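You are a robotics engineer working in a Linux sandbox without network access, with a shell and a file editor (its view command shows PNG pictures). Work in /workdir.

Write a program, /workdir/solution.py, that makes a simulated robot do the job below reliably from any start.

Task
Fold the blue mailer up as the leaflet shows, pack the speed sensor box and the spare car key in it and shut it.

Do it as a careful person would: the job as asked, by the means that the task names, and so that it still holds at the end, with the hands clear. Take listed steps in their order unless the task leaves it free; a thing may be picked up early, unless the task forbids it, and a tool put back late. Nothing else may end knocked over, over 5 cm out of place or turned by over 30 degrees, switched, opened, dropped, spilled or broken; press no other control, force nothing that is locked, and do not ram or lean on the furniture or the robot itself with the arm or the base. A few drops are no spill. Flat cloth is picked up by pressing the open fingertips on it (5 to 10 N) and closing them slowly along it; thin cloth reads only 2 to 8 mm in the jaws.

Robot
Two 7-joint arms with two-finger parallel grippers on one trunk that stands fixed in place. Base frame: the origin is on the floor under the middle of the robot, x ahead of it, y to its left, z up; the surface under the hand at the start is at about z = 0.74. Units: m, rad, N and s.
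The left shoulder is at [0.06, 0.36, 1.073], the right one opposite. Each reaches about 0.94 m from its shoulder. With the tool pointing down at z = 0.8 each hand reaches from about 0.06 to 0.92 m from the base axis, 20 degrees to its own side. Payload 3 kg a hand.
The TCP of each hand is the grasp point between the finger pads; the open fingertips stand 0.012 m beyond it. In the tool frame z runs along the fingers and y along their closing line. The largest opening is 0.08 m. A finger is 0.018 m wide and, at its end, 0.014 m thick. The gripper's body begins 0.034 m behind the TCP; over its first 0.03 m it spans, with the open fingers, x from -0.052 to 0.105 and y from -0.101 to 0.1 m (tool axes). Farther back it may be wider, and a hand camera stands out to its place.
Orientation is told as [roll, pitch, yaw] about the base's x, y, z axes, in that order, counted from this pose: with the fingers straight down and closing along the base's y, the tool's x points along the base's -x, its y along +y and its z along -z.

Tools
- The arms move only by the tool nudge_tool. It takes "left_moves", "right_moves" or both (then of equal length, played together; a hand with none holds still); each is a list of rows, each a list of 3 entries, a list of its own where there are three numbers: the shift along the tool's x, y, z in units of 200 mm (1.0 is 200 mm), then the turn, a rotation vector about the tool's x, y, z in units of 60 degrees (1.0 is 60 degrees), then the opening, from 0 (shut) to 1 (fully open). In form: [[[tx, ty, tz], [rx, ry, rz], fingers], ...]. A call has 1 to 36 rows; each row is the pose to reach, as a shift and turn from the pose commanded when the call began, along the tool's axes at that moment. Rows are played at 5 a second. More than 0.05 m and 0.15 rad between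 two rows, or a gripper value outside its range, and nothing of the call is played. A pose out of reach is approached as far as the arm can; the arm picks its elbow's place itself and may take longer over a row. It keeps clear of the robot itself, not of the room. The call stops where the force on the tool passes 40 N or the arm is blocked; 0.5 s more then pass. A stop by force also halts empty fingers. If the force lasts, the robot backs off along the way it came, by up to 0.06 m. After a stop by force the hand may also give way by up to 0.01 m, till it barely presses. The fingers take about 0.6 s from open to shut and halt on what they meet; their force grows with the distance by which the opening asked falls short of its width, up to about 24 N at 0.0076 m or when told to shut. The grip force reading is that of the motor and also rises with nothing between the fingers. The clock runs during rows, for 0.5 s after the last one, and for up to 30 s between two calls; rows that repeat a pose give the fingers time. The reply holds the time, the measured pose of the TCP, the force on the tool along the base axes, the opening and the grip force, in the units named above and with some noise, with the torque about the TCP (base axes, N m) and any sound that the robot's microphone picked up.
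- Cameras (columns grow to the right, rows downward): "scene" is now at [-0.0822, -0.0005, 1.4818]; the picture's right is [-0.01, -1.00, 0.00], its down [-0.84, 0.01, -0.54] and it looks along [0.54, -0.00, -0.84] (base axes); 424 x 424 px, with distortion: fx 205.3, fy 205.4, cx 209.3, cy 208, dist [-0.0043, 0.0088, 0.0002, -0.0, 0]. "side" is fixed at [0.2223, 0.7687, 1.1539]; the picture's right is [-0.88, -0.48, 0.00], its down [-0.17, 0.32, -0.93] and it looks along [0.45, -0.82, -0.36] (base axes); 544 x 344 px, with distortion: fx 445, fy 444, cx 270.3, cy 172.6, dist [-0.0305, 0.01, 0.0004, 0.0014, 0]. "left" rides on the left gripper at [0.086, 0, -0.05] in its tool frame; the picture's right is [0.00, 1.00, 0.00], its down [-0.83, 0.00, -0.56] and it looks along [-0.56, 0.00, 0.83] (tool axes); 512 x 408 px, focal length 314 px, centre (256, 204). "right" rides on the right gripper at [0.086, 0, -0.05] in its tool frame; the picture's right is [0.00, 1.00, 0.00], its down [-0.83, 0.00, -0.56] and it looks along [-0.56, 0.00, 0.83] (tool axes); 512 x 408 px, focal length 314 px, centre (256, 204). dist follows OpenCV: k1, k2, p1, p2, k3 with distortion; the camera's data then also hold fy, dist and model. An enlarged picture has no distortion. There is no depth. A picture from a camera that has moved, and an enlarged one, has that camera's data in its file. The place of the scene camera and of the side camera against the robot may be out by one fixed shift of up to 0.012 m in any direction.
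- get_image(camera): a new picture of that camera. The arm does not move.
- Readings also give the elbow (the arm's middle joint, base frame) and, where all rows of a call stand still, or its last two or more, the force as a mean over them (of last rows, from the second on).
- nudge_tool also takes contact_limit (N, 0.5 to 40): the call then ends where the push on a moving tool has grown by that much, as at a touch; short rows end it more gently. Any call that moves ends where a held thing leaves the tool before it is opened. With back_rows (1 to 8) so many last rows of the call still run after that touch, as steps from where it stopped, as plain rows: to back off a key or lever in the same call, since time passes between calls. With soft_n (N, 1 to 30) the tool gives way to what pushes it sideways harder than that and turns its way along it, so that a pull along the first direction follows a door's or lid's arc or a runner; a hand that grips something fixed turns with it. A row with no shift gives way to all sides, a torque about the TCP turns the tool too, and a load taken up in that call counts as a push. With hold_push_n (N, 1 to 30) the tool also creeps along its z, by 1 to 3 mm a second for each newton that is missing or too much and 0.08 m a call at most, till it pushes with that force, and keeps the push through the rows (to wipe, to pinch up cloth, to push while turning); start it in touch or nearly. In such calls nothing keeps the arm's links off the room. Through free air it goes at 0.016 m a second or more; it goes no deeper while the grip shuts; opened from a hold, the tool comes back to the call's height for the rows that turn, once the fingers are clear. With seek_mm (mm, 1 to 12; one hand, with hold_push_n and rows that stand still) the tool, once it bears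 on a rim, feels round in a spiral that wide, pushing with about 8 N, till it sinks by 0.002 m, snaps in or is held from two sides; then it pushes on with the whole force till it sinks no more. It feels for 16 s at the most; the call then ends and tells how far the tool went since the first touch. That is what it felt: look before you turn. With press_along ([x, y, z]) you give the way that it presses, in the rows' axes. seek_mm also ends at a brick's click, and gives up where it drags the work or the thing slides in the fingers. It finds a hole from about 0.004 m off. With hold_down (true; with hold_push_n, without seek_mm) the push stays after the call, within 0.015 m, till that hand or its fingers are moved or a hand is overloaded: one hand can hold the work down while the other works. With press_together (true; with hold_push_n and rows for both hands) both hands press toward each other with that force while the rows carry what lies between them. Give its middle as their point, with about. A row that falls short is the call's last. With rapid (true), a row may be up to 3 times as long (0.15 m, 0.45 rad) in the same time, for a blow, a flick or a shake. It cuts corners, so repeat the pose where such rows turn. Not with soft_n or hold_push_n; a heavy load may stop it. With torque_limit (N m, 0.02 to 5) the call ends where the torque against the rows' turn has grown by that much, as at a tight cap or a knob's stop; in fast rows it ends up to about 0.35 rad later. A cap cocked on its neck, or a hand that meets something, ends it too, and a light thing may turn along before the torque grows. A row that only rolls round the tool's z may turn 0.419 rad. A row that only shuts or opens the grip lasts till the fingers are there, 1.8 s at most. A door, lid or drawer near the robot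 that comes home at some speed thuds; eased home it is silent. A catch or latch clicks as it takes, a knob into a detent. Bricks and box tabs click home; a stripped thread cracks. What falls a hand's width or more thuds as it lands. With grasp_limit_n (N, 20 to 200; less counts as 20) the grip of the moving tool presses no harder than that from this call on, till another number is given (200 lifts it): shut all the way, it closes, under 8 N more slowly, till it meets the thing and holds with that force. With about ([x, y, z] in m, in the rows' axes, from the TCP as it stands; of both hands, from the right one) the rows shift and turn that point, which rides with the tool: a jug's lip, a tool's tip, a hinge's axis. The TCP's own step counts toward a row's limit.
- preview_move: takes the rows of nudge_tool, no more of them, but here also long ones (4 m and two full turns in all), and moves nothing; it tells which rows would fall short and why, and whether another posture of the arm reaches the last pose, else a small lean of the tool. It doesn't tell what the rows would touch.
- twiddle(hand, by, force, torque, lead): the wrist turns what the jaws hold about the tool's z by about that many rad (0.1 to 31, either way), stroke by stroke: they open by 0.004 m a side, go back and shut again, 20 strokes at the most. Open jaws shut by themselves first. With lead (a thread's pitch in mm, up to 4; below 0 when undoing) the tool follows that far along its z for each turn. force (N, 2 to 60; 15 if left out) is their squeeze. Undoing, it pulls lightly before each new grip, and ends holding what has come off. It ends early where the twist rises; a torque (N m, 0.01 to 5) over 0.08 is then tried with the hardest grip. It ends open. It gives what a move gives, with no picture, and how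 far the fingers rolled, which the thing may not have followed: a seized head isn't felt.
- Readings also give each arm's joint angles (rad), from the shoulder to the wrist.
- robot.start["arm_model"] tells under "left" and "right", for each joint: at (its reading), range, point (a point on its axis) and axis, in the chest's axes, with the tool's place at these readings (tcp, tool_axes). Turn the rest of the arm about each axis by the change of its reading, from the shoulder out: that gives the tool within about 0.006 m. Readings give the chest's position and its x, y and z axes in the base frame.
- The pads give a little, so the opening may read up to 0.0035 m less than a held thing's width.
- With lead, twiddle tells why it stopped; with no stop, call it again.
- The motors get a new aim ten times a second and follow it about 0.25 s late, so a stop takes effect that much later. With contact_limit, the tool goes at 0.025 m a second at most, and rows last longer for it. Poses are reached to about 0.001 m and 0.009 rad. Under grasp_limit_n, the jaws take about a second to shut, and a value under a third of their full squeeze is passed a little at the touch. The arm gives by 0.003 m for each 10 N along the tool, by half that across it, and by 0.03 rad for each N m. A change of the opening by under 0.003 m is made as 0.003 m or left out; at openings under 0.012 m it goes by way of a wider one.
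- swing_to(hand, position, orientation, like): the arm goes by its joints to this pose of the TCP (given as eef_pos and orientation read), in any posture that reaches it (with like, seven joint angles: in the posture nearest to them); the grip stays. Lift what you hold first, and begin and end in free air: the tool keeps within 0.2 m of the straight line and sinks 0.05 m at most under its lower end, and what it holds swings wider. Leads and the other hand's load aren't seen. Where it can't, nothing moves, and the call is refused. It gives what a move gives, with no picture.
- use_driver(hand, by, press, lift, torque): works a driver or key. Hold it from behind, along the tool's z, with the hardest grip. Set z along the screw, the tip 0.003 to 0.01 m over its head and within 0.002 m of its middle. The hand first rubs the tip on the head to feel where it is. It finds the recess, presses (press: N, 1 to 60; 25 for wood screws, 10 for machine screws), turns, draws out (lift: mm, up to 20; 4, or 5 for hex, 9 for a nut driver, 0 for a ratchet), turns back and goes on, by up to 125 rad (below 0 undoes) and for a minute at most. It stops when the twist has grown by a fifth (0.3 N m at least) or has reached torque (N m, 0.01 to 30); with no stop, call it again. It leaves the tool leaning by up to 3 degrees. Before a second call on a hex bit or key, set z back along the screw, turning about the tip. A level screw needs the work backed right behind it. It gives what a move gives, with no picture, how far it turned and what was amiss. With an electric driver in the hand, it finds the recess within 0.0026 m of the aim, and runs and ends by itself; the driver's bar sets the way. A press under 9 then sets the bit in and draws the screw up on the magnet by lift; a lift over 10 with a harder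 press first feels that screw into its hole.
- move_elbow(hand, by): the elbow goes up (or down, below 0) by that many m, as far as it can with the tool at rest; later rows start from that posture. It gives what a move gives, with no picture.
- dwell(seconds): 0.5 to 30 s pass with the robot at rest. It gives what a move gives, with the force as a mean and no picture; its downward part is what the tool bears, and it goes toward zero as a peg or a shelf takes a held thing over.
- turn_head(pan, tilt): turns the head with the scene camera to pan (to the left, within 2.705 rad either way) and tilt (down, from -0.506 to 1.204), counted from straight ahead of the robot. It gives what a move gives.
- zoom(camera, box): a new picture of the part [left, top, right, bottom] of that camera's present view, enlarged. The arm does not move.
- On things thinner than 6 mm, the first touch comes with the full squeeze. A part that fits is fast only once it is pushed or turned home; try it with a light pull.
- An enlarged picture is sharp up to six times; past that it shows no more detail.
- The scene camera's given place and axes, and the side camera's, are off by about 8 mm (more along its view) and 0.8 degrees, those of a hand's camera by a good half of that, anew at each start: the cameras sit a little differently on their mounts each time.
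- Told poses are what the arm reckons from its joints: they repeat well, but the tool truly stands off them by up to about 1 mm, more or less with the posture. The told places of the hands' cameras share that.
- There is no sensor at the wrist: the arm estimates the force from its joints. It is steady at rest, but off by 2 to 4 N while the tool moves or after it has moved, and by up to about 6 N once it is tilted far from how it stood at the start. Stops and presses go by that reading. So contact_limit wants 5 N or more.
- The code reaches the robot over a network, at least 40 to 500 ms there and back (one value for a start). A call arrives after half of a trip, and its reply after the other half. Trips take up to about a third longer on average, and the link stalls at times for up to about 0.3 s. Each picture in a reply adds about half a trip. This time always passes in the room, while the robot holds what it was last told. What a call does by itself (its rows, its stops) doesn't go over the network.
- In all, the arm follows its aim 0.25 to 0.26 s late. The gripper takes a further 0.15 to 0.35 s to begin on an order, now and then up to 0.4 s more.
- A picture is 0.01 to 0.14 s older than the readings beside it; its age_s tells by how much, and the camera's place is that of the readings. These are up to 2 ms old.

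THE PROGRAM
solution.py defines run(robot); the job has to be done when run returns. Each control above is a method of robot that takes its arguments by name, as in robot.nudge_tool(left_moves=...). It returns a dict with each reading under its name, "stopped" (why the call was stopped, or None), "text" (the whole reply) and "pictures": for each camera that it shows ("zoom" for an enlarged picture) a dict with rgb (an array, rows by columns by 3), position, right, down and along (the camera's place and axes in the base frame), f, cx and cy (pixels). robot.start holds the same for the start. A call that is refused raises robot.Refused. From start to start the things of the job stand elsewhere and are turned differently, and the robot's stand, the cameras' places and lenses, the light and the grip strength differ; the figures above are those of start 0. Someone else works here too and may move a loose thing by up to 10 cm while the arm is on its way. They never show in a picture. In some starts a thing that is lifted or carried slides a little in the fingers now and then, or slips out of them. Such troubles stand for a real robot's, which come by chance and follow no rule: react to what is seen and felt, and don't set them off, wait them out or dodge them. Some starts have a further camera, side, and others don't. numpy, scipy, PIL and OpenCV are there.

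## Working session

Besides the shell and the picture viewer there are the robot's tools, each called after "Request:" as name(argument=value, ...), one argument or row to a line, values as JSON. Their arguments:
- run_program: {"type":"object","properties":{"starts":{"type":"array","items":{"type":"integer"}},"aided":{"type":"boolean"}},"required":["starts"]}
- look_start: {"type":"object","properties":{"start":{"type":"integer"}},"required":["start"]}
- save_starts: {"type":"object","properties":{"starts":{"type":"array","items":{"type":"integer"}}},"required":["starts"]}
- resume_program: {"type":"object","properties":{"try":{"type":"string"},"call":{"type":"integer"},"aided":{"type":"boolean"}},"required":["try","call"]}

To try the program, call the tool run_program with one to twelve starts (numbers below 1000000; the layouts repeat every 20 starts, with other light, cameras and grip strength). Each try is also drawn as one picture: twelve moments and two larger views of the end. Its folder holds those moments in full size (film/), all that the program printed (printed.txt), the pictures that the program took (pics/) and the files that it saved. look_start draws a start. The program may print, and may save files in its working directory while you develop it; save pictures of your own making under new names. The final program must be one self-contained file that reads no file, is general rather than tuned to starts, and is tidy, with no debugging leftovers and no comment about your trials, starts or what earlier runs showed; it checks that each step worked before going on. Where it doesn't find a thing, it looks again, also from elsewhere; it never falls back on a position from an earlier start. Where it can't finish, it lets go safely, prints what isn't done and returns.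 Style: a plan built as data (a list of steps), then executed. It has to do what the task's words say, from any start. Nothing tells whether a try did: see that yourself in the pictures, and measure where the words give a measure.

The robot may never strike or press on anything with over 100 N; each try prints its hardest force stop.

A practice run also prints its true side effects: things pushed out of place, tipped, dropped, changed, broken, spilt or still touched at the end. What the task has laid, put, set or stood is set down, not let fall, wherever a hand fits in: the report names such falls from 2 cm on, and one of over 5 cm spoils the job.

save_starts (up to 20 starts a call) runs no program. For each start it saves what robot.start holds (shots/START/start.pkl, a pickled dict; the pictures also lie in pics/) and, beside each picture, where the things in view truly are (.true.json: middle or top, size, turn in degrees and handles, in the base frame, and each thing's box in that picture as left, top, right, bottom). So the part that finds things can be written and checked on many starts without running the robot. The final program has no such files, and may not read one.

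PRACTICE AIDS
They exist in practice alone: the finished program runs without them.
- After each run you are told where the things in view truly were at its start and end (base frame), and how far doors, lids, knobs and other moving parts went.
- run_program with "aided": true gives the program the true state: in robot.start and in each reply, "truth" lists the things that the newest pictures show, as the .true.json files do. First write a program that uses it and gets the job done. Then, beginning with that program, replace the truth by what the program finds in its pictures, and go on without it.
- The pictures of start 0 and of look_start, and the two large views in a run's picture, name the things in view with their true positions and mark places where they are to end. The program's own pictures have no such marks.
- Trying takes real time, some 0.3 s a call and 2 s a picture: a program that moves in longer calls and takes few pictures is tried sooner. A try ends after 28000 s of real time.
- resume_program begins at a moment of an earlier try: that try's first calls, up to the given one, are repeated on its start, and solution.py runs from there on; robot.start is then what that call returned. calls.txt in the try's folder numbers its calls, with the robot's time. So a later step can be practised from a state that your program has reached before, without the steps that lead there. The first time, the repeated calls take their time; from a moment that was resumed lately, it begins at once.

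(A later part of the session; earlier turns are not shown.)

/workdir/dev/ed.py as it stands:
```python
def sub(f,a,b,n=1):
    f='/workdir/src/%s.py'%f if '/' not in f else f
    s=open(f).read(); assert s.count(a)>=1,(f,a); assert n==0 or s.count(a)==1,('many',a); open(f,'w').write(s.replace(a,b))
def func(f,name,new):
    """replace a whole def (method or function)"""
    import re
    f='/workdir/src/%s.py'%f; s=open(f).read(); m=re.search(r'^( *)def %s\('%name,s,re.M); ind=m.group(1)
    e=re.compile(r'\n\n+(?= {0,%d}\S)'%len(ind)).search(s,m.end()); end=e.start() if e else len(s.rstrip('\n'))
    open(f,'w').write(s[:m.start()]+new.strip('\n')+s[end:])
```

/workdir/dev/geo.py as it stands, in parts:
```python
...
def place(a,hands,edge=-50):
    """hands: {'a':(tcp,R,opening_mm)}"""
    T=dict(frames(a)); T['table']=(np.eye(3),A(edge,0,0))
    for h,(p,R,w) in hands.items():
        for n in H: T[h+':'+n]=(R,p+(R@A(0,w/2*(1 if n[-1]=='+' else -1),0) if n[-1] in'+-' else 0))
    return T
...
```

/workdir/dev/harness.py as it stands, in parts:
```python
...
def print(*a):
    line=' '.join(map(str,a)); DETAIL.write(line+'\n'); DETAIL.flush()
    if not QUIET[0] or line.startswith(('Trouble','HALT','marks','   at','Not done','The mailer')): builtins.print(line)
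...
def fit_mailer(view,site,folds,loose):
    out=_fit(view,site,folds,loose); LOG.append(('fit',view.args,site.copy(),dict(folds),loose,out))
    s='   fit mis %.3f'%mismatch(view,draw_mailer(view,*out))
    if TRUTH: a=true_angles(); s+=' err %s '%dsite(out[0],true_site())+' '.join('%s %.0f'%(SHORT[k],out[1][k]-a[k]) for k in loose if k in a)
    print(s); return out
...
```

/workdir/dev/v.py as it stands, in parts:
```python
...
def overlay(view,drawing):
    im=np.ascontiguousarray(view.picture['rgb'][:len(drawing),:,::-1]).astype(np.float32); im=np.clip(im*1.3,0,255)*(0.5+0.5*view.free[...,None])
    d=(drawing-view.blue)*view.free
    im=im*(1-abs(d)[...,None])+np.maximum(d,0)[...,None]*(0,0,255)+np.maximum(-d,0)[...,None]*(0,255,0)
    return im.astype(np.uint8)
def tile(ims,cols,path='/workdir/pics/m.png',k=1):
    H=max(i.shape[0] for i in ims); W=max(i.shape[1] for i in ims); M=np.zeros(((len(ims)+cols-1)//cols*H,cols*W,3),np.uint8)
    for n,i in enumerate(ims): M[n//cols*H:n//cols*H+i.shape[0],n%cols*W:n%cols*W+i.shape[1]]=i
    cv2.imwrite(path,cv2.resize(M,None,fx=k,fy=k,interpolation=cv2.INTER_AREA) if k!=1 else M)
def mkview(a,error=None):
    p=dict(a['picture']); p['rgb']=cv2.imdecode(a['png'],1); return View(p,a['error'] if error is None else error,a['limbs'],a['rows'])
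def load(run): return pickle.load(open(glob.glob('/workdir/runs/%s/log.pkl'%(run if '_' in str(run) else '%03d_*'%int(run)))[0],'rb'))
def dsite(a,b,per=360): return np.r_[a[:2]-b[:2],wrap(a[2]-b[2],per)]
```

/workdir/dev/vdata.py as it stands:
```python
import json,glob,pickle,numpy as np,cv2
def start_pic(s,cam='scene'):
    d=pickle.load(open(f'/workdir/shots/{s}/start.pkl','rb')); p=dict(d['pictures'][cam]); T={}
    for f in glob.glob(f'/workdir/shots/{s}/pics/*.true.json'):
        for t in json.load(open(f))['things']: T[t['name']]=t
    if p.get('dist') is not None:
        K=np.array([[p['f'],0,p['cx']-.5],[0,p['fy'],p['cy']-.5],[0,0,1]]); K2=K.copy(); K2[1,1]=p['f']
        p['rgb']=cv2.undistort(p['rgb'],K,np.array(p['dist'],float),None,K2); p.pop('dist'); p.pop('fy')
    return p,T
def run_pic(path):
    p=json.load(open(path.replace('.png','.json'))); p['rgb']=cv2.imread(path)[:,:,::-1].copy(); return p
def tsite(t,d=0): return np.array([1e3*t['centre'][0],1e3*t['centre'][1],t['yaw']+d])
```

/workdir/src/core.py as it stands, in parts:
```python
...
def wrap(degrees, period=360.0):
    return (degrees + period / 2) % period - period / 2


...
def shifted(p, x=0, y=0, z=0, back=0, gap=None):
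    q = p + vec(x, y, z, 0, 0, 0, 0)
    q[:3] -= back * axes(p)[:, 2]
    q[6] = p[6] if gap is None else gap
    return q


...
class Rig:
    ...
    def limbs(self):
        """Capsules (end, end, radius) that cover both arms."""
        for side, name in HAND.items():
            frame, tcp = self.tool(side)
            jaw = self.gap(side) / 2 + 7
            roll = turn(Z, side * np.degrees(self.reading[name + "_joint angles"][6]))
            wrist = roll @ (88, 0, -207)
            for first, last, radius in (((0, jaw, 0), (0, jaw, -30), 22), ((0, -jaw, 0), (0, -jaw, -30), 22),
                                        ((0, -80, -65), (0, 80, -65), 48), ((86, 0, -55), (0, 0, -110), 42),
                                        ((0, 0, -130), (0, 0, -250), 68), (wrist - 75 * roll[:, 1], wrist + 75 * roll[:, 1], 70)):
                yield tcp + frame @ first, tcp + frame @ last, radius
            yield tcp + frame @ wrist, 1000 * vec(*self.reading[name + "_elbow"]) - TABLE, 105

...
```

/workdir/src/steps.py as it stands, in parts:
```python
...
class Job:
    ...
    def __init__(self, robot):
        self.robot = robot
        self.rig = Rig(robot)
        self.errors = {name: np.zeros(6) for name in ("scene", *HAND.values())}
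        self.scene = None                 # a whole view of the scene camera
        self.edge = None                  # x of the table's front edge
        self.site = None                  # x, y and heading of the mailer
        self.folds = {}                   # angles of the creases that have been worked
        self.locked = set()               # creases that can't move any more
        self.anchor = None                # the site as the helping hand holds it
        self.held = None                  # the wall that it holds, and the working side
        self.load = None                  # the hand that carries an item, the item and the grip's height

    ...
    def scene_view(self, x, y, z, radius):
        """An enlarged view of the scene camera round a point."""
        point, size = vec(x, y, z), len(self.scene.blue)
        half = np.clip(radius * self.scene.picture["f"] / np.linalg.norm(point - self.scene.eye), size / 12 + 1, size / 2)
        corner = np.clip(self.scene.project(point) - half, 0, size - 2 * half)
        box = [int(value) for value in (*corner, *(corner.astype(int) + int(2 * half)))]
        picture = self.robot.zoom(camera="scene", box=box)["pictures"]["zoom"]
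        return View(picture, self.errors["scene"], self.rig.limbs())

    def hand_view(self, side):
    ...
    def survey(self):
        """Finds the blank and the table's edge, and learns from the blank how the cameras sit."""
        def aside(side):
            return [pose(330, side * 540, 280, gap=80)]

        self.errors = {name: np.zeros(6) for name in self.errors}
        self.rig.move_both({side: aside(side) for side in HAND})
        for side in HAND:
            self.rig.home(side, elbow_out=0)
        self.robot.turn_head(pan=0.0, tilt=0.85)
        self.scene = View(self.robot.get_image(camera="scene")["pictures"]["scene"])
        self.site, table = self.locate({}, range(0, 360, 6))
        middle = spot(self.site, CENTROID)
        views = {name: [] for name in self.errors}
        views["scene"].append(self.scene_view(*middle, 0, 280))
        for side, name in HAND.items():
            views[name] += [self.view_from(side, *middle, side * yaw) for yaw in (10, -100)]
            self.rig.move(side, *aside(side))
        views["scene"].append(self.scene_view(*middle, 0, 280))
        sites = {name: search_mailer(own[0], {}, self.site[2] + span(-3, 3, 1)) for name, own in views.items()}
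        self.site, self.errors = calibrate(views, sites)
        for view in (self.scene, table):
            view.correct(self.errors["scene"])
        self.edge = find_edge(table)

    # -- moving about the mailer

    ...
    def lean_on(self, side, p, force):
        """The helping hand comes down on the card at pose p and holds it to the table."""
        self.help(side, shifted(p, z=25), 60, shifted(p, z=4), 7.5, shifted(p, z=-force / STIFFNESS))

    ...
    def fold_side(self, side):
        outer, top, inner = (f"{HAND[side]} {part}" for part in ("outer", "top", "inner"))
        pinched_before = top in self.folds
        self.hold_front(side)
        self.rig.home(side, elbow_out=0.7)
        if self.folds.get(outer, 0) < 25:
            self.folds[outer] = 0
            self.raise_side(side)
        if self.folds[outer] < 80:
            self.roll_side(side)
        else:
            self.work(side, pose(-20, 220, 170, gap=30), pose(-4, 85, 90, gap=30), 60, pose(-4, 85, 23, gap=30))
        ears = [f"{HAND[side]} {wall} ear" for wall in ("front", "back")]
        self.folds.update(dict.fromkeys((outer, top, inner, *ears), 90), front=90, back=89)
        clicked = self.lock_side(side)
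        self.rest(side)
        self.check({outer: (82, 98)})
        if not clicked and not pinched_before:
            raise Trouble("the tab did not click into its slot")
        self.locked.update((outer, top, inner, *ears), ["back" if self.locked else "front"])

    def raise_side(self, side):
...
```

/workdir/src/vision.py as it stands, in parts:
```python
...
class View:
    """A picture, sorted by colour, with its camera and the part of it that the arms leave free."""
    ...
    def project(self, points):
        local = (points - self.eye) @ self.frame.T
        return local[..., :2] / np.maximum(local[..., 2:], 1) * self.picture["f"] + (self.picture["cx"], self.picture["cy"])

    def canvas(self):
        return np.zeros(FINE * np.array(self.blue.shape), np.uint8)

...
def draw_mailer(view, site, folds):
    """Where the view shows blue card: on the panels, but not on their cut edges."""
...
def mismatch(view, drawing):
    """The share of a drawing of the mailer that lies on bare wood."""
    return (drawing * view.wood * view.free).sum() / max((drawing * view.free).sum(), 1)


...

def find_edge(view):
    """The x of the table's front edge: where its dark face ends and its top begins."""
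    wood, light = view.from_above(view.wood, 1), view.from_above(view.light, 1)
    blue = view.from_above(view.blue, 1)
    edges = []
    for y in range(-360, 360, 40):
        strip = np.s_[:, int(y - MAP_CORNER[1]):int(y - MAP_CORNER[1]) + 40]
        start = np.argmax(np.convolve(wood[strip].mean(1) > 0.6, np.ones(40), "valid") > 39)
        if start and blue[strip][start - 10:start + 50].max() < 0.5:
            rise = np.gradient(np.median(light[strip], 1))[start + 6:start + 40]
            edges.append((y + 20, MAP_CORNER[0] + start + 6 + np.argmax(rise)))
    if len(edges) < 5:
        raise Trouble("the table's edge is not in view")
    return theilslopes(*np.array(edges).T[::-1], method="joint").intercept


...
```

Request:
run_program(
  starts=[5,16,9,11],
  aided=true,
)

```text
start 5: the program ran to its end; ended at 751 s after 313 calls; force stops 0; side effects: speed sensor box was let fall 3 cm into its place; picture: runs/071_start5/film.png
truly, at the start (base frame, m): blue mailer middle [0.57, -0.122, 0.741], turned -150.0 degrees; speed sensor box middle [0.569, 0.211, 0.75], turned -163.0 degrees; blue mailer inside top [0.572, -0.126, 0.743], turned -150.0 degrees; spare car key middle [0.549, -0.449, 0.748], turned 28.0 degrees; blue mailer right lid wing middle [0.565, -0.312, 0.741], turned to 0.0 degrees (shut 90.0, open 0.0); blue mailer right back ear middle [0.517, -0.245, 0.741], turned to 0.0 degrees (shut 90.0, open 0.0); blue mailer left front ear middle [0.623, 0.001, 0.741], turned to -0.0 degrees (shut 90.0, open 0.0); blue mailer lid middle [0.651, -0.263, 0.741], turned to -0.0 degrees (shut 90.0, open 0.0); blue mailer right wall top middle [0.437, -0.198, 0.741], turned to -0.0 degrees (shut 90.0, open 0.0);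 blue mailer right outer wall middle [0.467, -0.181, 0.741], turned to -0.0 degrees (shut 90.0, open 0.0); blue mailer right inner wall middle [0.409, -0.215, 0.741], turned to -0.0 degrees (shut 90.0, open 0.0); blue mailer back wall middle [0.611, -0.193, 0.741], turned to -0.0 degrees (shut 90.0, open 0.0); blue mailer tuck flap middle [0.689, -0.329, 0.741], turned to -0.0 degrees (shut 90.0, open 0.0); blue mailer front wall middle [0.529, -0.051, 0.741], turned to 0.0 degrees (shut 90.0, open 0.0); blue mailer left wall top middle [0.702, -0.046, 0.741], turned to -0.0 degrees (shut 90.0, open 0.0); blue mailer left inner wall middle [0.731, -0.03, 0.741], turned to -0.0 degrees (shut 90.0, open 0.0)
truly, at the end (base frame, m): blue mailer middle [0.595, 0.002, 0.741], turned -88.0 degrees; speed sensor box middle [0.624, -0.007, 0.753], turned 91.0 degrees; blue mailer inside top [0.599, 0.002, 0.743], turned -88.0 degrees; spare car key middle [0.571, 0.002, 0.751], turned 91.0 degrees; blue mailer left wall top middle [0.593, 0.087, 0.803], turned to 80.4 degrees (shut 90.0, open 0.0); blue mailer right wall top middle [0.597, -0.083, 0.803], turned to 80.6 degrees (shut 90.0, open 0.0); blue mailer left front ear middle [0.564, 0.086, 0.771], turned to 89.5 degrees (shut 90.0, open 0.0); blue mailer left outer wall middle [0.593, 0.091, 0.772], turned to 89.6 degrees (shut 90.0, open 0.0); blue mailer right front ear middle [0.568, -0.084, 0.771], turned to 89.5 degrees (shut 90.0, open 0.0); blue mailer right outer wall middle [0.597, -0.086, 0.772], turned to 89.6 degrees (shut 90.0, open 0.0); blue mailer left inner wall middle [0.593, 0.083, 0.774], turned to 98.8 degrees (shut 90.0, open 0.0); blue mailer left lid wing middle [0.594, 0.078, 0.778],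 turned to 93.8 degrees (shut 90.0, open 0.0); blue mailer right inner wall middle [0.597, -0.079, 0.774], turned to 98.7 degrees (shut 90.0, open 0.0); blue mailer left back ear middle [0.621, 0.088, 0.77], turned to 89.5 degrees (shut 90.0, open 0.0); blue mailer right lid wing middle [0.598, -0.073, 0.778], turned to 95.4 degrees (shut 90.0, open 0.0); blue mailer right back ear middle [0.626, -0.082, 0.77], turned to 89.5 degrees (shut 90.0, open 0.0)
truly, parts that move: blue mailer right lid wing turns from 90 (shut) to 0 (open) degrees: 0 at the start, -1.3 to 163.5 on the way, 95.4 at the end; blue mailer right back ear turns from 90 (shut) to 0 (open) degrees: 0 at the start, -37 to 150.6 on the way, 89.5 at the end; blue mailer left front ear turns from 90 (shut) to 0 (open) degrees: -0 at the start, -0 to 160.3 on the way, 89.5 at the end; blue mailer lid turns from 90 (shut) to 0 (open) degrees: -0 at the start, -3.6 to 91.5 on the way, 91.5 at the end; blue mailer right wall top turns from 90 (shut) to 0 (open) degrees: -0 at the start, -0.3 to 98.6 on the way, 80.6 at the end; blue mailer right outer wall turns from 90 (shut) to 0 (open) degrees: -0 at the start, -0 to 90.3 on the way, 89.6 at the end; blue mailer right inner wall turns from 90 (shut) to 0 (open) degrees: -0 at the start, -0 to 110 on the way, 98.7 at the end; blue mailer back wall turns from 90 (shut) to 0 (open) degrees: -0 at the start, -0.4 to 150.8 on the way, 91.2 at the end
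Trouble at 'lay the spare car key aside': the spare car key is not between the fingers
marks 0:0 1:18 2:30 3:65 4:77 5:93 6:109 7:122 8:130 9:139 10:156 11:160 12:178 13:204 14:227 15:244 16:262 17:273 18:287 19:293 end:313

start 16: the program ran to its end; ended at 714 s after 322 calls; force stops 1, the hardest at 40 N; side effects: speed sensor box was let fall 2 cm into its place; picture: runs/071_start16/film.png
truly, at the start (base frame, m): blue mailer middle [0.715, 0.102, 0.741], turned 37.0 degrees; speed sensor box middle [0.834, 0.367, 0.75], turned -4.0 degrees; blue mailer inside top [0.713, 0.105, 0.743], turned 37.0 degrees; spare car key middle [0.659, -0.178, 0.748], turned 143.0 degrees; blue mailer left front ear middle [0.678, -0.027, 0.741], turned to -0.0 degrees (shut 90.0, open 0.0); blue mailer left inner wall middle [0.567, -0.011, 0.741], turned to -0.0 degrees (shut 90.0, open 0.0); blue mailer left wall top middle [0.593, 0.009, 0.741], turned to -0.0 degrees (shut 90.0, open 0.0); blue mailer left outer wall middle [0.62, 0.03, 0.741], turned to -0.0 degrees (shut 90.0, open 0.0); blue mailer front wall middle [0.765, 0.037, 0.741], turned to 0.0 degrees (shut 90.0, open 0.0); blue mailer left back ear middle [0.581, 0.101, 0.741], turned to 0.0 degrees (shut 90.0, open 0.0); blue mailer right front ear middle [0.85, 0.103, 0.741], turned to -0.0 degrees (shut 90.0, open 0.0); blue mailer back wall middle [0.666, 0.167, 0.741], turned to -0.0 degrees (shut 90.0, open 0.0)
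truly, at the end (base frame, m): blue mailer middle [0.616, 0.003, 0.741], turned -87.0 degrees; speed sensor box middle [0.644, -0.007, 0.753], turned -87.0 degrees; blue mailer inside top [0.62, 0.003, 0.743], turned -87.0 degrees; spare car key middle [0.592, 0.001, 0.751], turned -87.0 degrees; blue mailer left wall top middle [0.611, 0.088, 0.803], turned to 80.1 degrees (shut 90.0, open 0.0); blue mailer right wall top middle [0.62, -0.082, 0.803], turned to 81.7 degrees (shut 90.0, open 0.0); blue mailer left outer wall middle [0.611, 0.091, 0.772], turned to 89.6 degrees (shut 90.0, open 0.0); blue mailer left inner wall middle [0.612, 0.084, 0.774], turned to 99.1 degrees (shut 90.0, open 0.0); blue mailer right outer wall middle [0.62, -0.086, 0.772], turned to 89.6 degrees (shut 90.0, open 0.0); blue mailer left front ear middle [0.582, 0.086, 0.771], turned to 89.5 degrees (shut 90.0, open 0.0); blue mailer left lid wing middle [0.613, 0.079, 0.778], turned to 92.7 degrees (shut 90.0, open 0.0); blue mailer right front ear middle [0.591, -0.084, 0.771], turned to 89.4 degrees (shut 90.0, open 0.0); blue mailer right inner wall middle [0.62, -0.079, 0.774], turned to 97.6 degrees (shut 90.0, open 0.0); blue mailer right back ear middle [0.648, -0.081, 0.77], turned to 89.5 degrees (shut 90.0, open 0.0); blue mailer right lid wing middle [0.621, -0.072, 0.778], turned to 95.3 degrees (shut 90.0, open 0.0); blue mailer lid middle [0.616, 0.003, 0.8], turned to 91.5 degrees (shut 90.0, open 0.0)
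truly, parts that move: blue mailer left front ear turns from 90 (shut) to 0 (open) degrees: -0 at the start, -0.1 to 161.4 on the way, 89.5 at the end; blue mailer left inner wall turns from 90 (shut) to 0 (open) degrees: -0 at the start, -0 to 109.1 on the way, 99.1 at the end; blue mailer left wall top turns from 90 (shut) to 0 (open) degrees: -0 at the start, -0 to 98.8 on the way, 80.1 at the end; blue mailer left outer wall turns from 90 (shut) to 0 (open) degrees: -0 at the start, -0.5 to 90 on the way, 89.6 at the end; blue mailer front wall turns from 90 (shut) to 0 (open) degrees: 0 at the start, -2.1 to 131 on the way, 89.2 at the end; blue mailer left back ear turns from 90 (shut) to 0 (open) degrees: 0 at the start, -31.7 to 149.8 on the way, 89.5 at the end; blue mailer right front ear turns from 90 (shut) to 0 (open) degrees: -0 at the start, -0.3 to 159.1 on the way, 89.4 at the end; blue mailer back wall turns from 90 (shut) to 0 (open) degrees: -0 at the start, -0.4 to 149.3 on the way, 91.2 at the end
Trouble at 'fold up the front wall': stopped in row 9 (right hand): the force on the tool passed its limit at 40 N (the readings are from after the stop); the commanded pose is now the measured one
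marks 0:0 1:18 2:30 3:42 4:62 5:78 6:119 7:132 8:140 9:149 10:166 11:170 12:186 13:213 14:236 15:253 16:271 17:282 18:296 19:302 end:322

start 9: the program ran to its end; ended at 620 s after 312 calls; force stops 1, the hardest at 40 N; side effects: none; picture: runs/071_start9/film.png
truly, at the start (base frame, m): blue mailer middle [0.644, -0.092, 0.741], turned 101.0 degrees; speed sensor box middle [0.712, 0.174, 0.75], turned -17.0 degrees; blue mailer inside top [0.64, -0.093, 0.743], turned 101.0 degrees; spare car key middle [0.68, -0.361, 0.748], turned -32.0 degrees; blue mailer right inner wall middle [0.609, 0.09, 0.741], turned to -0.0 degrees (shut 90.0, open 0.0); blue mailer left lid wing middle [0.503, -0.22, 0.741], turned to 0.0 degrees (shut 90.0, open 0.0); blue mailer right wall top middle [0.615, 0.058, 0.741], turned to -0.0 degrees (shut 90.0, open 0.0); blue mailer right front ear middle [0.703, 0.029, 0.741], turned to -0.0 degrees (shut 90.0, open 0.0); blue mailer right outer wall middle [0.622, 0.025, 0.741], turned to -0.0 degrees (shut 90.0, open 0.0); blue mailer tuck flap middle [0.409, -0.137, 0.741], turned to -0.0 degrees (shut 90.0, open 0.0); blue mailer left back ear middle [0.585, -0.213, 0.741], turned to 0.0 degrees (shut 90.0, open 0.0); blue mailer lid middle [0.484, -0.122, 0.741], turned to -0.0 degrees (shut 90.0, open 0.0); blue mailer right back ear middle [0.545, -0.002, 0.741], turned to 0.0 degrees (shut 90.0, open 0.0); blue mailer back wall middle [0.563, -0.107, 0.741], turned to -0.0 degrees (shut 90.0, open 0.0); blue mailer left inner wall middle [0.679, -0.275, 0.741], turned to -0.0 degrees (shut 90.0, open 0.0); blue mailer left wall top middle [0.673, -0.242, 0.741], turned to -0.0 degrees (shut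 90.0, open 0.0)
truly, at the end (base frame, m): blue mailer middle [0.605, 0.004, 0.741], turned -91.0 degrees; speed sensor box middle [0.674, 0.44, 0.75], turned 0.0 degrees; blue mailer inside top [0.609, 0.004, 0.743], turned -91.0 degrees; spare car key middle [0.554, -0.443, 0.748], turned 90.0 degrees; blue mailer left lid wing middle [0.659, 0.103, 0.852], turned to -1.2 degrees (shut 90.0, open 0.0); blue mailer right lid wing middle [0.657, -0.096, 0.853], turned to -1.2 degrees (shut 90.0, open 0.0); blue mailer left wall top middle [0.606, 0.089, 0.803], turned to 80.8 degrees (shut 90.0, open 0.0); blue mailer right wall top middle [0.604, -0.081, 0.803], turned to 80.4 degrees (shut 90.0, open 0.0); blue mailer left outer wall middle [0.606, 0.093, 0.772], turned to 89.6 degrees (shut 90.0, open 0.0); blue mailer right outer wall middle [0.604, -0.084, 0.772], turned to 89.6 degrees (shut 90.0, open 0.0); blue mailer right inner wall middle [0.604, -0.077, 0.774], turned to 98.9 degrees (shut 90.0, open 0.0); blue mailer right back ear middle [0.634, -0.081, 0.771], turned to 89.5 degrees (shut 90.0, open 0.0); blue mailer tuck flap middle [0.658, 0.004, 0.929], turned to 0.7 degrees (shut 90.0, open 0.0); blue mailer lid middle [0.658, 0.004, 0.852], turned to 0.3 degrees (shut 90.0, open 0.0); blue mailer front wall middle [0.554, 0.005, 0.772], turned to 90.2 degrees (shut 90.0, open 0.0); blue mailer back wall middle [0.657, 0.004, 0.772], turned to 89.5 degrees (shut 90.0, open 0.0)
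truly, parts that move: blue mailer right inner wall turns from 90 (shut) to 0 (open) degrees: -0 at the start, -0 to 108.8 on the way, 98.9 at the end; blue mailer left lid wing turns from 90 (shut) to 0 (open) degrees: 0 at the start, -1.2 to 0 on the way, -1.2 at the end; blue mailer right wall top turns from 90 (shut) to 0 (open) degrees: -0 at the start, -0.2 to 94.3 on the way, 80.4 at the end; blue mailer right front ear turns from 90 (shut) to 0 (open) degrees: -0 at the start, -0 to 160 on the way, 89.5 at the end; blue mailer right outer wall turns from 90 (shut) to 0 (open) degrees: -0 at the start, -0.3 to 89.9 on the way, 89.6 at the end; blue mailer tuck flap turns from 90 (shut) to 0 (open) degrees: -0 at the start, -0 to 1.4 on the way, 0.7 at the end; blue mailer left back ear turns from 90 (shut) to 0 (open) degrees: 0 at the start, -33 to 150.6 on the way, 89.5 at the end; blue mailer lid turns from 90 (shut) to 0 (open) degrees: -0 at the start, -0 to 8.5 on the way, 0.3 at the end
Trouble at 'fold up the front wall': stopped in row 9 (right hand): the force on the tool passed its limit at 40 N (the readings are from after the stop); the commanded pose is now the measured one
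Trouble at 'stand the back wall upright': the back stands at 79 degrees
Trouble at 'pack the speed sensor box': the mailer does not look as it should
Trouble at 'pack the speed sensor box': the mailer does not look as it should
Trouble at 'pack the speed sensor box': the mailer does not look as it should
Trouble at 'pack the speed sensor box': the mailer does not look as it should
HALT Trouble('gave up')
   at [('run', 1347), ('test', 1400), ('steps', 1339)]
marks 0:0 1:18 2:30 3:42 4:62 5:78 6:119 7:132 8:140 9:149 10:166 11:186 12:207 13:232 end:312

start 11: the program ran to its end; ended at 640 s after 309 calls; force stops 0; side effects: none; picture: runs/071_start11/film.png
truly, at the start (base frame, m): blue mailer middle [0.661, 0.151, 0.741], turned -151.0 degrees; speed sensor box middle [0.617, 0.32, 0.75], turned -169.0 degrees; blue mailer inside top [0.663, 0.148, 0.743], turned -151.0 degrees; spare car key middle [0.633, -0.133, 0.748], turned 80.0 degrees; blue mailer front wall middle [0.622, 0.223, 0.741], turned to 0.0 degrees (shut 90.0, open 0.0); blue mailer right front ear middle [0.528, 0.17, 0.741], turned to -0.0 degrees (shut 90.0, open 0.0); blue mailer left front ear middle [0.716, 0.274, 0.741], turned to -0.0 degrees (shut 90.0, open 0.0); blue mailer right outer wall middle [0.557, 0.094, 0.741], turned to -0.0 degrees (shut 90.0, open 0.0); blue mailer right lid wing middle [0.653, -0.039, 0.741], turned to 0.0 degrees (shut 90.0, open 0.0); blue mailer left outer wall middle [0.765, 0.209, 0.741], turned to -0.0 degrees (shut 90.0, open 0.0); blue mailer right wall top middle [0.527, 0.077, 0.741], turned to -0.0 degrees (shut 90.0, open 0.0); blue mailer tuck flap middle [0.776, -0.058, 0.741], turned to -0.0 degrees (shut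 90.0, open 0.0); blue mailer left wall top middle [0.795, 0.225, 0.741], turned to -0.0 degrees (shut 90.0, open 0.0); blue mailer lid middle [0.739, 0.009, 0.741], turned to -0.0 degrees (shut 90.0, open 0.0); blue mailer right inner wall middle [0.498, 0.061, 0.741], turned to -0.0 degrees (shut 90.0, open 0.0); blue mailer right back ear middle [0.606, 0.029, 0.741], turned to 0.0 degrees (shut 90.0, open 0.0)
truly, at the end (base frame, m): blue mailer middle [0.603, 0.002, 0.741], turned -88.0 degrees; speed sensor box middle [0.623, 0.44, 0.75], turned -180.0 degrees; blue mailer inside top [0.607, 0.002, 0.743], turned -88.0 degrees; spare car key middle [0.506, -0.44, 0.748], turned 90.0 degrees; blue mailer left inner wall middle [0.597, 0.187, 0.744], turned to 0.8 degrees (shut 90.0, open 0.0); blue mailer left wall top middle [0.598, 0.154, 0.742], turned to 1.0 degrees (shut 90.0, open 0.0); blue mailer left lid wing middle [0.654, 0.103, 0.852], turned to -1.3 degrees (shut 90.0, open 0.0); blue mailer right lid wing middle [0.66, -0.096, 0.852], turned to -0.9 degrees (shut 90.0, open 0.0); blue mailer right wall top middle [0.605, -0.084, 0.803], turned to 84.8 degrees (shut 90.0, open 0.0); blue mailer left outer wall middle [0.599, 0.121, 0.742], turned to 0.6 degrees (shut 90.0, open 0.0); blue mailer left front ear middle [0.571, 0.084, 0.771], turned to 93.3 degrees (shut 90.0, open 0.0); blue mailer right outer wall middle [0.605, -0.087, 0.772], turned to 89.6 degrees (shut 90.0, open 0.0); blue mailer right inner wall middle [0.605, -0.08, 0.773], turned to 94.4 degrees (shut 90.0, open 0.0); blue mailer left back ear middle [0.63, 0.088, 0.771], turned to 87.7 degrees (shut 90.0, open 0.0); blue mailer right back ear middle [0.635, -0.083, 0.771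], turned to 89.4 degrees (shut 90.0, open 0.0); blue mailer tuck flap middle [0.658, 0.003, 0.929], turned to 0.7 degrees (shut 90.0, open 0.0)
truly, parts that move: blue mailer front wall turns from 90 (shut) to 0 (open) degrees: 0 at the start, -2.5 to 132.1 on the way, 89.2 at the end; blue mailer right front ear turns from 90 (shut) to 0 (open) degrees: -0 at the start, -0 to 158.3 on the way, 89.4 at the end; blue mailer left front ear turns from 90 (shut) to 0 (open) degrees: -0 at the start, -0 to 161.4 on the way, 93.3 at the end; blue mailer right outer wall turns from 90 (shut) to 0 (open) degrees: -0 at the start, -0 to 89.9 on the way, 89.6 at the end; blue mailer right lid wing turns from 90 (shut) to 0 (open) degrees: 0 at the start, -1 to 0.1 on the way, -0.9 at the end; blue mailer left outer wall turns from 90 (shut) to 0 (open) degrees: -0 at the start, -0 to 6 on the way, 0.6 at the end; blue mailer right wall top turns from 90 (shut) to 0 (open) degrees: -0 at the start, -0.2 to 95.4 on the way, 84.8 at the end; blue mailer tuck flap turns from 90 (shut) to 0 (open) degrees: -0 at the start, -0 to 1.4 on the way, 0.7 at the end
Trouble at 'draw the mailer onto the table': the mailer does not look as it should
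Trouble at 'fold over and lock the right wall': the mailer does not look as it should
Trouble at 'fold over and lock the right wall': the mailer does not look as it should
Trouble at 'fold over and lock the right wall': the mailer does not look as it should
Trouble at 'fold over and lock the right wall': the mailer does not look as it should
HALT Trouble('gave up')
   at [('run', 1347), ('test', 1400), ('steps', 1339)]
marks 0:0 1:18 2:30 3:42 4:54 5:70 6:86 7:99 8:133 9:142 10:159 11:163 end:309
```

```bash
cd /workdir && python3 dev/rep.py 071 | cut -c1-700; grep -A2 -B2 "^Trouble" runs/071_start5/detail.txt | cut -c1-170;  grep -A2 -B1 "^Trouble at 'fold up" runs/071_start16/detail.txt | cut -c1-170; grep -A5 -B4 "^Trouble at 'stand" runs/071_start9/detail.txt | cut -c1-170; cat > /tmp/a.py <<'E'
exec(open('/workdir/dev/v.py').read())
ims=[]
for r,steps in(('071_start9',(10,13)),('071_start11',(7,11))):
    L=load(r)
    for s in steps:
        e=[e for e in L if e[0]=='fit' and e[1]['step']==s][0]
        v=mkview(e[1]); ims.append(overlay(v,draw_mailer(v,*e[5]))); print(r,s,mismatch(v,draw_mailer(v,*e[5])))
ims+=[cv2.imread('/workdir/runs/071_start16/w1_scene.png'),cv2.imread('/workdir/runs/071_start9/w1_scene.png')]
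tile(ims,3)
E
python3 /tmp/a.py
```

```text
## 071_start11
 clear 5:10pc  force 
 grip 1:19/39.0 2:20/35.4 7:26/2.9 11:26/2.9
  {edge 415} 3[ @464 -10 0] 4[back 41] 5[front 76 back 40] 6[front 76 back 87 bearL -14 bearR -14 @462 -10 -1] {mis 0.022 err [ 2.1 -1.2  1.1] back -16 front -1 bearL -} {mis 0.001 err [ 5.8 -4.   2. ]} {mis 0.022 err [ 2.  -1.2  1.1] back -17 front -0 bearL -} 10[front 88 back 86 fearL 93 bearL 88 fearR 92 bearR 85] {mis 0.033 err [  4.   13.3 -10.2] back -12 front 5 bearL} {mis 0.007 err [ 16.3   5.8 -10.8]} {mis 0.032 err [  8.   21.1 -14.3] back -14 front 6 bearL} {mis 0.034 err [  5.   14.1 -10.1] back -13 front 5 bearL} {mis 0.006 err [10.4  2.9 -6.3]} {mis 0.033 err [  6.4  15.7 -11.5] back -13 front 4 bearL} {mis 0.033 err [  5.1  13.6 -10.3] back -13 front 5 bearL} {mis 0.007 err [1
## 071_start16
 clear 5:11pc 17:9pc  force 
 grip 1:21/38.9 2:17/35.7 7:22/2.9 11:22/2.9 13:20/38.9 15:21/67.3
  {edge 514} 3[ @560 -10 0] 4[back 41] 5[front 76 back 40] 6[front 76 back 87 bearL -14 bearR -14 @561 -10 -2] 10[front 88 back 87 fearL 92 bearL 87 fearR 93 bearR 87] 12[] 18[flap 62 wingL 93 wingR 95] 19[lid 92 flap 88 wingL 93 wingR 95 @616 3 3]
## 071_start5
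 clear 5:9pc 17:8pc  force 6:28
 grip 1:17/38.9 2:26/0.0 7:19/2.9 11:35/9.2 13:18/38.6 15:17/67.6
  {edge 413} 3[ @463 -10 -1] 4[back 40] 5[front 77 back 40] 6[front 76 back 88 bearL -16 bearR -16 @458 -9 -1] 10[front 88 back 88 fearL 94 bearL 86 fearR 95 bearR 86] 12[] 18[flap 61 wingL 94 wingR 96] 19[lid 92 flap 88 wingL 94 wingR 95 @595 2 2]
## 071_start9
 clear 5:11pc 11:24cc 12:20cc  force 
 grip 1:18/38.9 2:19/35.3 7:38/3.0 11:20/3.0 13:0/39.9
  {edge 464} 3[ @514 -10 -1] 4[back 41] 5[front 76 back 39] 6[front 76 back 87 bearL -14 bearR -14 @517 -9 -2] {mis 0.014 err [ 2.1 -1.4 -0.5] back -8 front -2 bearL 0 } 10[front 77 back 86 fearL 94 bearL 88 fearR 92 bearR 86] {mis 0.017 err [ 1.9 -1.2 -1.4] back -9 front 0 bearL 1 b} {mis 0.012 err [ 1.3 -4.5  3.7] back -8 bearL -4 fearL 3 } 12[] {mis 0.023 err [-0.5 -2.7  0.6]} {mis 0.019 err [-0.  -2.9  0.5]} {mis 0.023 err [-0.4 -2.7  0.6]} {mis 0.023 err [-0.4 -2.7  0.6]} {mis 0.019 err [-0.6 -2.8  0.5]} {mis 0.023 err [-0.4 -2.7  0.6]} {mis 0.023 err [-0.4 -2.7  0.6]} {mis 0.019 err [-0.6 -3.1  0.9]} {mis 0.023 err [-0.4 -2.7  0.6]} {mis 0.023 err [-0.4 -2.8  0.6]} {mis 0.019 err [-0.7
   item spare err [ 2.8 -2.6  6.2]
   item spare err [ 0.2 -0.3 -0.1]
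Trouble at 'lay the spare car key aside': the spare car key is not between the fingers
   trouble t79 n38  | 570 -122 -60 | j1 -0.3 -0.3 | lag [-0.   0.1 -0.2] F [ 0.  1. -1.] gap 39.9
   trouble t79 n38  | 570 -122 -60 | j1 -0.3 -0.3 | lag [ 0.1  0.1 -0.5] F [ 0.  1. -0.] gap 0.0
   [87] stopped: stopped in row 9 (right hand): the force on the tool passed its limit at 40 N (the readings are from after the stop); the commanded pose is now the me
Trouble at 'fold up the front wall': stopped in row 9 (right hand): the force on the tool passed its limit at 40 N (the readings are from after the stop); the commanded p
   trouble t168 n88 back 40 | 559 -10 -1 | j1 1.7 0.3 | lag [0. 0. 0.] F [-1.  0.  0.] gap 80.0
   trouble t168 n88 back 40 | 559 -10 -1 | j1 1.7 0.3 | lag [2.  0.5 9.3] F [ 0. -1. -0.] gap 69.6
   fit mis 0.000 err [ 0.8 -1.5  0.4] back -0 front -1 bearL 0 bearR -3 fearL -3
   fit mis 0.000 err [ 1.4 -0.4  0.2] back -0 front -2 bearL 0 bearR 0 fearL -3 fearR -1
== 9 fold_ears t403 n166 front 88 back 71 fearL 94 bearL 88 fearR 92 bearR 86 | 601 3 0 | j1 -0.1 -0.1
   fit mis 0.014 err [ 2.1 -1.4 -0.5] back -8 front -2 bearL 0 bearR 2 fearL -3 fearR -2
Trouble at 'stand the back wall upright': the back stands at 79 degrees
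   trouble t416 n171 front 88 back 87 fearL 94 bearL 88 fearR 92 bearR 86 | 601 3 0 | j1 -0.1 -0.2 | lag [0.1 0.5 2.1] F [-2. -2.  4.] gap 3.0
   trouble t416 n171 front 88 back 87 fearL 94 bearL 88 fearR 92 bearR 86 | 601 3 0 | j1 -0.1 -0.2 | lag [-0.2  0.1 -0.3] F [-1.  1.  2.] gap 39.6
   fit mis 0.000 err [ 0.4 -1.  -0.1] back 0 front -1 bearL 1 bearR 1 fearL -3 fearR -3
== 10 stand_back t434 n186 front 77 back 86 fearL 94 bearL 88 fearR 92 bearR 86 | 604 5 -1 | j1 -0.1 -0.2
   [200] stopped: stopped in row 1 (right hand): the held thing left the tool; the commanded pose is now the measured one
071_start9 10 0.0135895815
071_start9 13 0.022956938
071_start11 7 0.02193074
071_start11 11 0.032536626
```

View /workdir/pics/m.png

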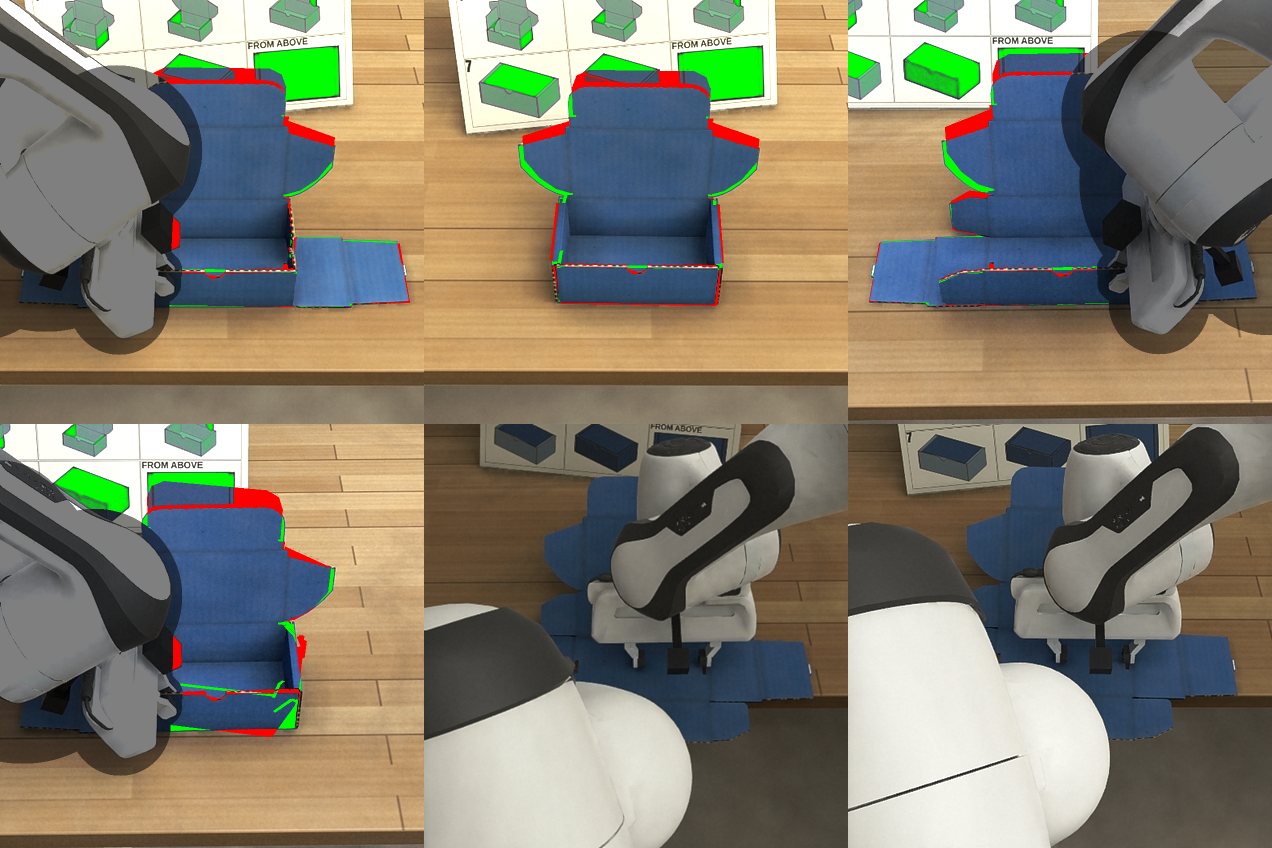

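```bash
cd /workdir && python3 - <<'E'
exec(open('/workdir/dev/ed.py').read())
sub('vision','''    def canvas(self):''','''    def leave_out(self, other, layer):
        """Disregards what a layer marks in another view from the same place."""
        rows, columns = np.indices(self.blue.shape) + 0.5
        rays = np.dstack([columns - self.picture["cx"], rows - self.picture["cy"], np.full(rows.shape, self.picture["f"])])
        pixels = other.project(self.eye + rays @ self.frame) - 0.5
        self.free *= 1 - cv2.remap(layer, pixels.astype(np.float32), None, cv2.INTER_LINEAR)

    def canvas(self):''')
sub('vision','''def find_edge(view):''','''def other_blue(view, site):
    """What is blue in a view of the flat blank without being the blank, such as the leaflet's drawings."""
    blank = cv2.dilate(draw_mailer(view, site, {}), np.ones((9, 9), np.uint8))
    return cv2.dilate(np.float32((view.blue > 0.2) & (blank == 0)), np.ones((3, 3), np.uint8))


def find_edge(view):''')
sub('steps','''        return View(picture, self.errors["scene"], self.rig.limbs())
''','''        view = View(picture, self.errors["scene"], self.rig.limbs())
        if self.backdrop:
            view.leave_out(*self.backdrop)
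        return view
''')
sub('steps','''        self.edge = None  ''','''        self.backdrop = None              # a view of the table and its blue parts that aren't the mailer
        self.edge = None  ''')
sub('steps','''        self.edge = find_edge(table)
''','''        self.edge = find_edge(table)
        self.backdrop = table, other_blue(table, self.site)
''')
sub('core','''((86, 0, -55), (0, 0, -110), 42),''','''((86, 0, -55), (-25, 0, -110), 42),''')
sub('steps','''        self.locked.update((outer, top, inner, *ears), ["back" if self.locked else "front"])
''','''        self.folds.update(folded)
        self.locked.update(folded, ["back"] if self.locked else [])
''')
sub('steps','''        ears = [f"{HAND[side]} {wall} ear" for wall in ("front", "back")]
        self.folds.update(dict.fromkeys((outer, top, inner, *ears), 90), front=90, back=89)
''','''        folded = dict.fromkeys(("front", outer, top, inner, HAND[side] + " front ear", HAND[side] + " back ear"), 90)
        self.folds.update(folded, back=89)
''')
sub('steps','''        self.folds.update(folded)
''','''        self.folds.update(folded, back=89)
''')
sub('steps','''60, shifted(p, z=4), 7.5, shifted(p, z=-force / STIFFNESS))''','''60, shifted(p, z=5), 4, shifted(p, z=-force / STIFFNESS))''')
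E
cat > dev/refit.py <<'E'
"""refit.py runs...: redo all scene fits offline with the present vision"""
exec(open('/workdir/dev/v.py').read())
import os
NM={'front':'front wall','back':'back wall','lid':'lid','flap':'tuck flap'}
for _n in('left','right'):
    for _p,_v in(('front ear','front ear'),('back ear','back ear'),('wing','lid wing'),('outer','outer wall'),('top','wall top'),('inner','inner wall')): NM[_n+' '+_p]=_n+' '+_v
def tsite(T): m=T['blue mailer']; return vec(1e3*m['centre'][0],1e3*m['centre'][1],wrap(m['yaw']+90))
def backdrop(L):
    fits=[e for e in L if e[0]=='fit']; table=mkview(fits[0][1],fits[1][1]['error']); return table,other_blue(table,tsite(fits[0][1]['truth']))
if __name__=='__main__':
  for d in [d for a in sys.argv[1:] for d in sorted(glob.glob('/workdir/runs/%s*'%a))]:
    if not os.path.exists(d+'/log.pkl'): continue
    L=load(os.path.basename(d)); B=backdrop(L); out=[]; seen={}
    for e in L:
        if e[0]!='fit' or e[1]['rows'] or e[1]['step']<4: continue
        seen[e[1]['step']]=seen.get(e[1]['step'],0)+1
        if seen[e[1]['step']]>2: continue
        v=mkview(e[1]); v.leave_out(*B); T=e[1]['truth']; f0=dict(e[3])
        if 'back' not in e[4] and f0.get('back',0)>70: f0['back']=89
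        s,f=fit_mailer(v,e[2],f0,e[4]); er=dsite(s,tsite(T)); m=mismatch(v,draw_mailer(v,s,f))
        bad={k:round(f[k]-T[NM[k]]['now']) for k in e[4] if NM[k] in T and abs(f[k]-T[NM[k]]['now'])>4.5 and e[1]['step']<19}
        if abs(er[:2]).max()>2.5 or abs(er[2])>1 or m>0.008 or bad: out.append('%d:%s %.3f %s'%(e[1]['step'],er,m,bad))
    print(os.path.basename(d),len(out),' | '.join(out))
E
(python3 dev/refit.py 071_start11 071_start9 068_start1 > /tmp/o1 &  python3 dev/refit.py 071_start5 071_start16 070_start14 070_start19 > /tmp/o2; wait); cat /tmp/o1 /tmp/o2 | cut -c1-700
python3 - <<'E'
import pickle
L=pickle.load(open('/workdir/runs/071_start5/log.pkl','rb'))
for e in L:
    if e[0] in('item','fit') and e[1]['step']==2: print(e[1]['n'],e[1]['truth']['spare car key']['centre'],e[1]['truth']['spare car key']['yaw'])
    if e[0]=='q' and e[2]==2 and 33<e[1]<40: print(e[1],e[6],e[8],e[10])
E
```

```text
071_start11 8 4:[ 1.2 -2.8  0.3] 0.000 {} | 4:[ 0.4 -3.   0.1] 0.000 {} | 5:[ 0.4 -3.   0.1] 0.000 {} | 5:[ 1.4 -2.7  0.1] 0.000 {} | 6:[ 0.7 -2.8  0.4] 0.000 {} | 7:[ 3.4 -3.6  0.9] 0.002 {} | 10:[ 1.8 -1.8 -0.2] 0.000 {'right front ear': -5} | 11:[ 1.6 -1.5  0.3] 0.000 {'right top': 10, 'right inner': -5}
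071_start9 4 8:[ 0.3 -1.4  0.6] 0.000 {'left front ear': -5} | 10:[0.9 0.2 0.5] 0.000 {'right front ear': -5} | 11:[2.1 0.4 1.1] 0.000 {'right top': 10, 'right inner': -9} | 12:[ 0.5 -1.   0.2] 0.000 {'left top': 11, 'left inner': -8}
068_start1 1 17:[ 1.8  0.7 -0.1] 0.001 {'lid': 5}
068_start16 0 
071_start5 3 8:[0.4 0.2 0.3] 0.000 {'right back ear': -6} | 11:[0.5 0.5 0.9] 0.000 {'right top': 10, 'right inner': -8} | 12:[ 0.8 -0.7 -0.7] 0.000 {'left top': 10, 'left inner': -9}
071_start16 3 5:[ 0.8 -1.2  0.4] 0.000 {'front': -8} | 11:[1.8 0.6 0.9] 0.000 {'right top': 10, 'right inner': -7} | 12:[ 2.2 -1.2 -0.6] 0.000 {'left top': 9, 'left inner': -9}
070_start14 4 4:[-0.3 -2.3  1. ] 0.000 {} | 8:[-0.5 -1.8  0.6] 0.000 {'right back ear': -5} | 11:[-0.7 -2.1  1.3] 0.000 {'right top': 12, 'right inner': -8} | 12:[-0.7 -1.4  0.1] 0.000 {'left top': 7, 'left inner': -6}
070_start19 3 8:[ 0.7  0.1 -0.2] 0.000 {'right back ear': -7} | 11:[1.  0.6 0.3] 0.000 {'right top': 9, 'right inner': -5} | 12:[ 0.9  0.1 -0.7] 0.000 {'left top': 6, 'left inner': -6}
31 [0.549, -0.449, 0.748] 28.0
34 [0.8, 1.3, 0.1] 0.1 0.0699
35 [0.549, -0.449, 0.748] 28.0
36 [0.4, 0.6, 0.9] 26.4 0.0
37 [0.3, 0.7, -0.2] 25.7 0.0
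53 [0.593, -0.504, 0.748] 25.0
54 [0.593, -0.504, 0.748] 25.0
58 [0.593, -0.504, 0.748] 25.0
63 [0.503, -0.441, 0.748] 90.0
```

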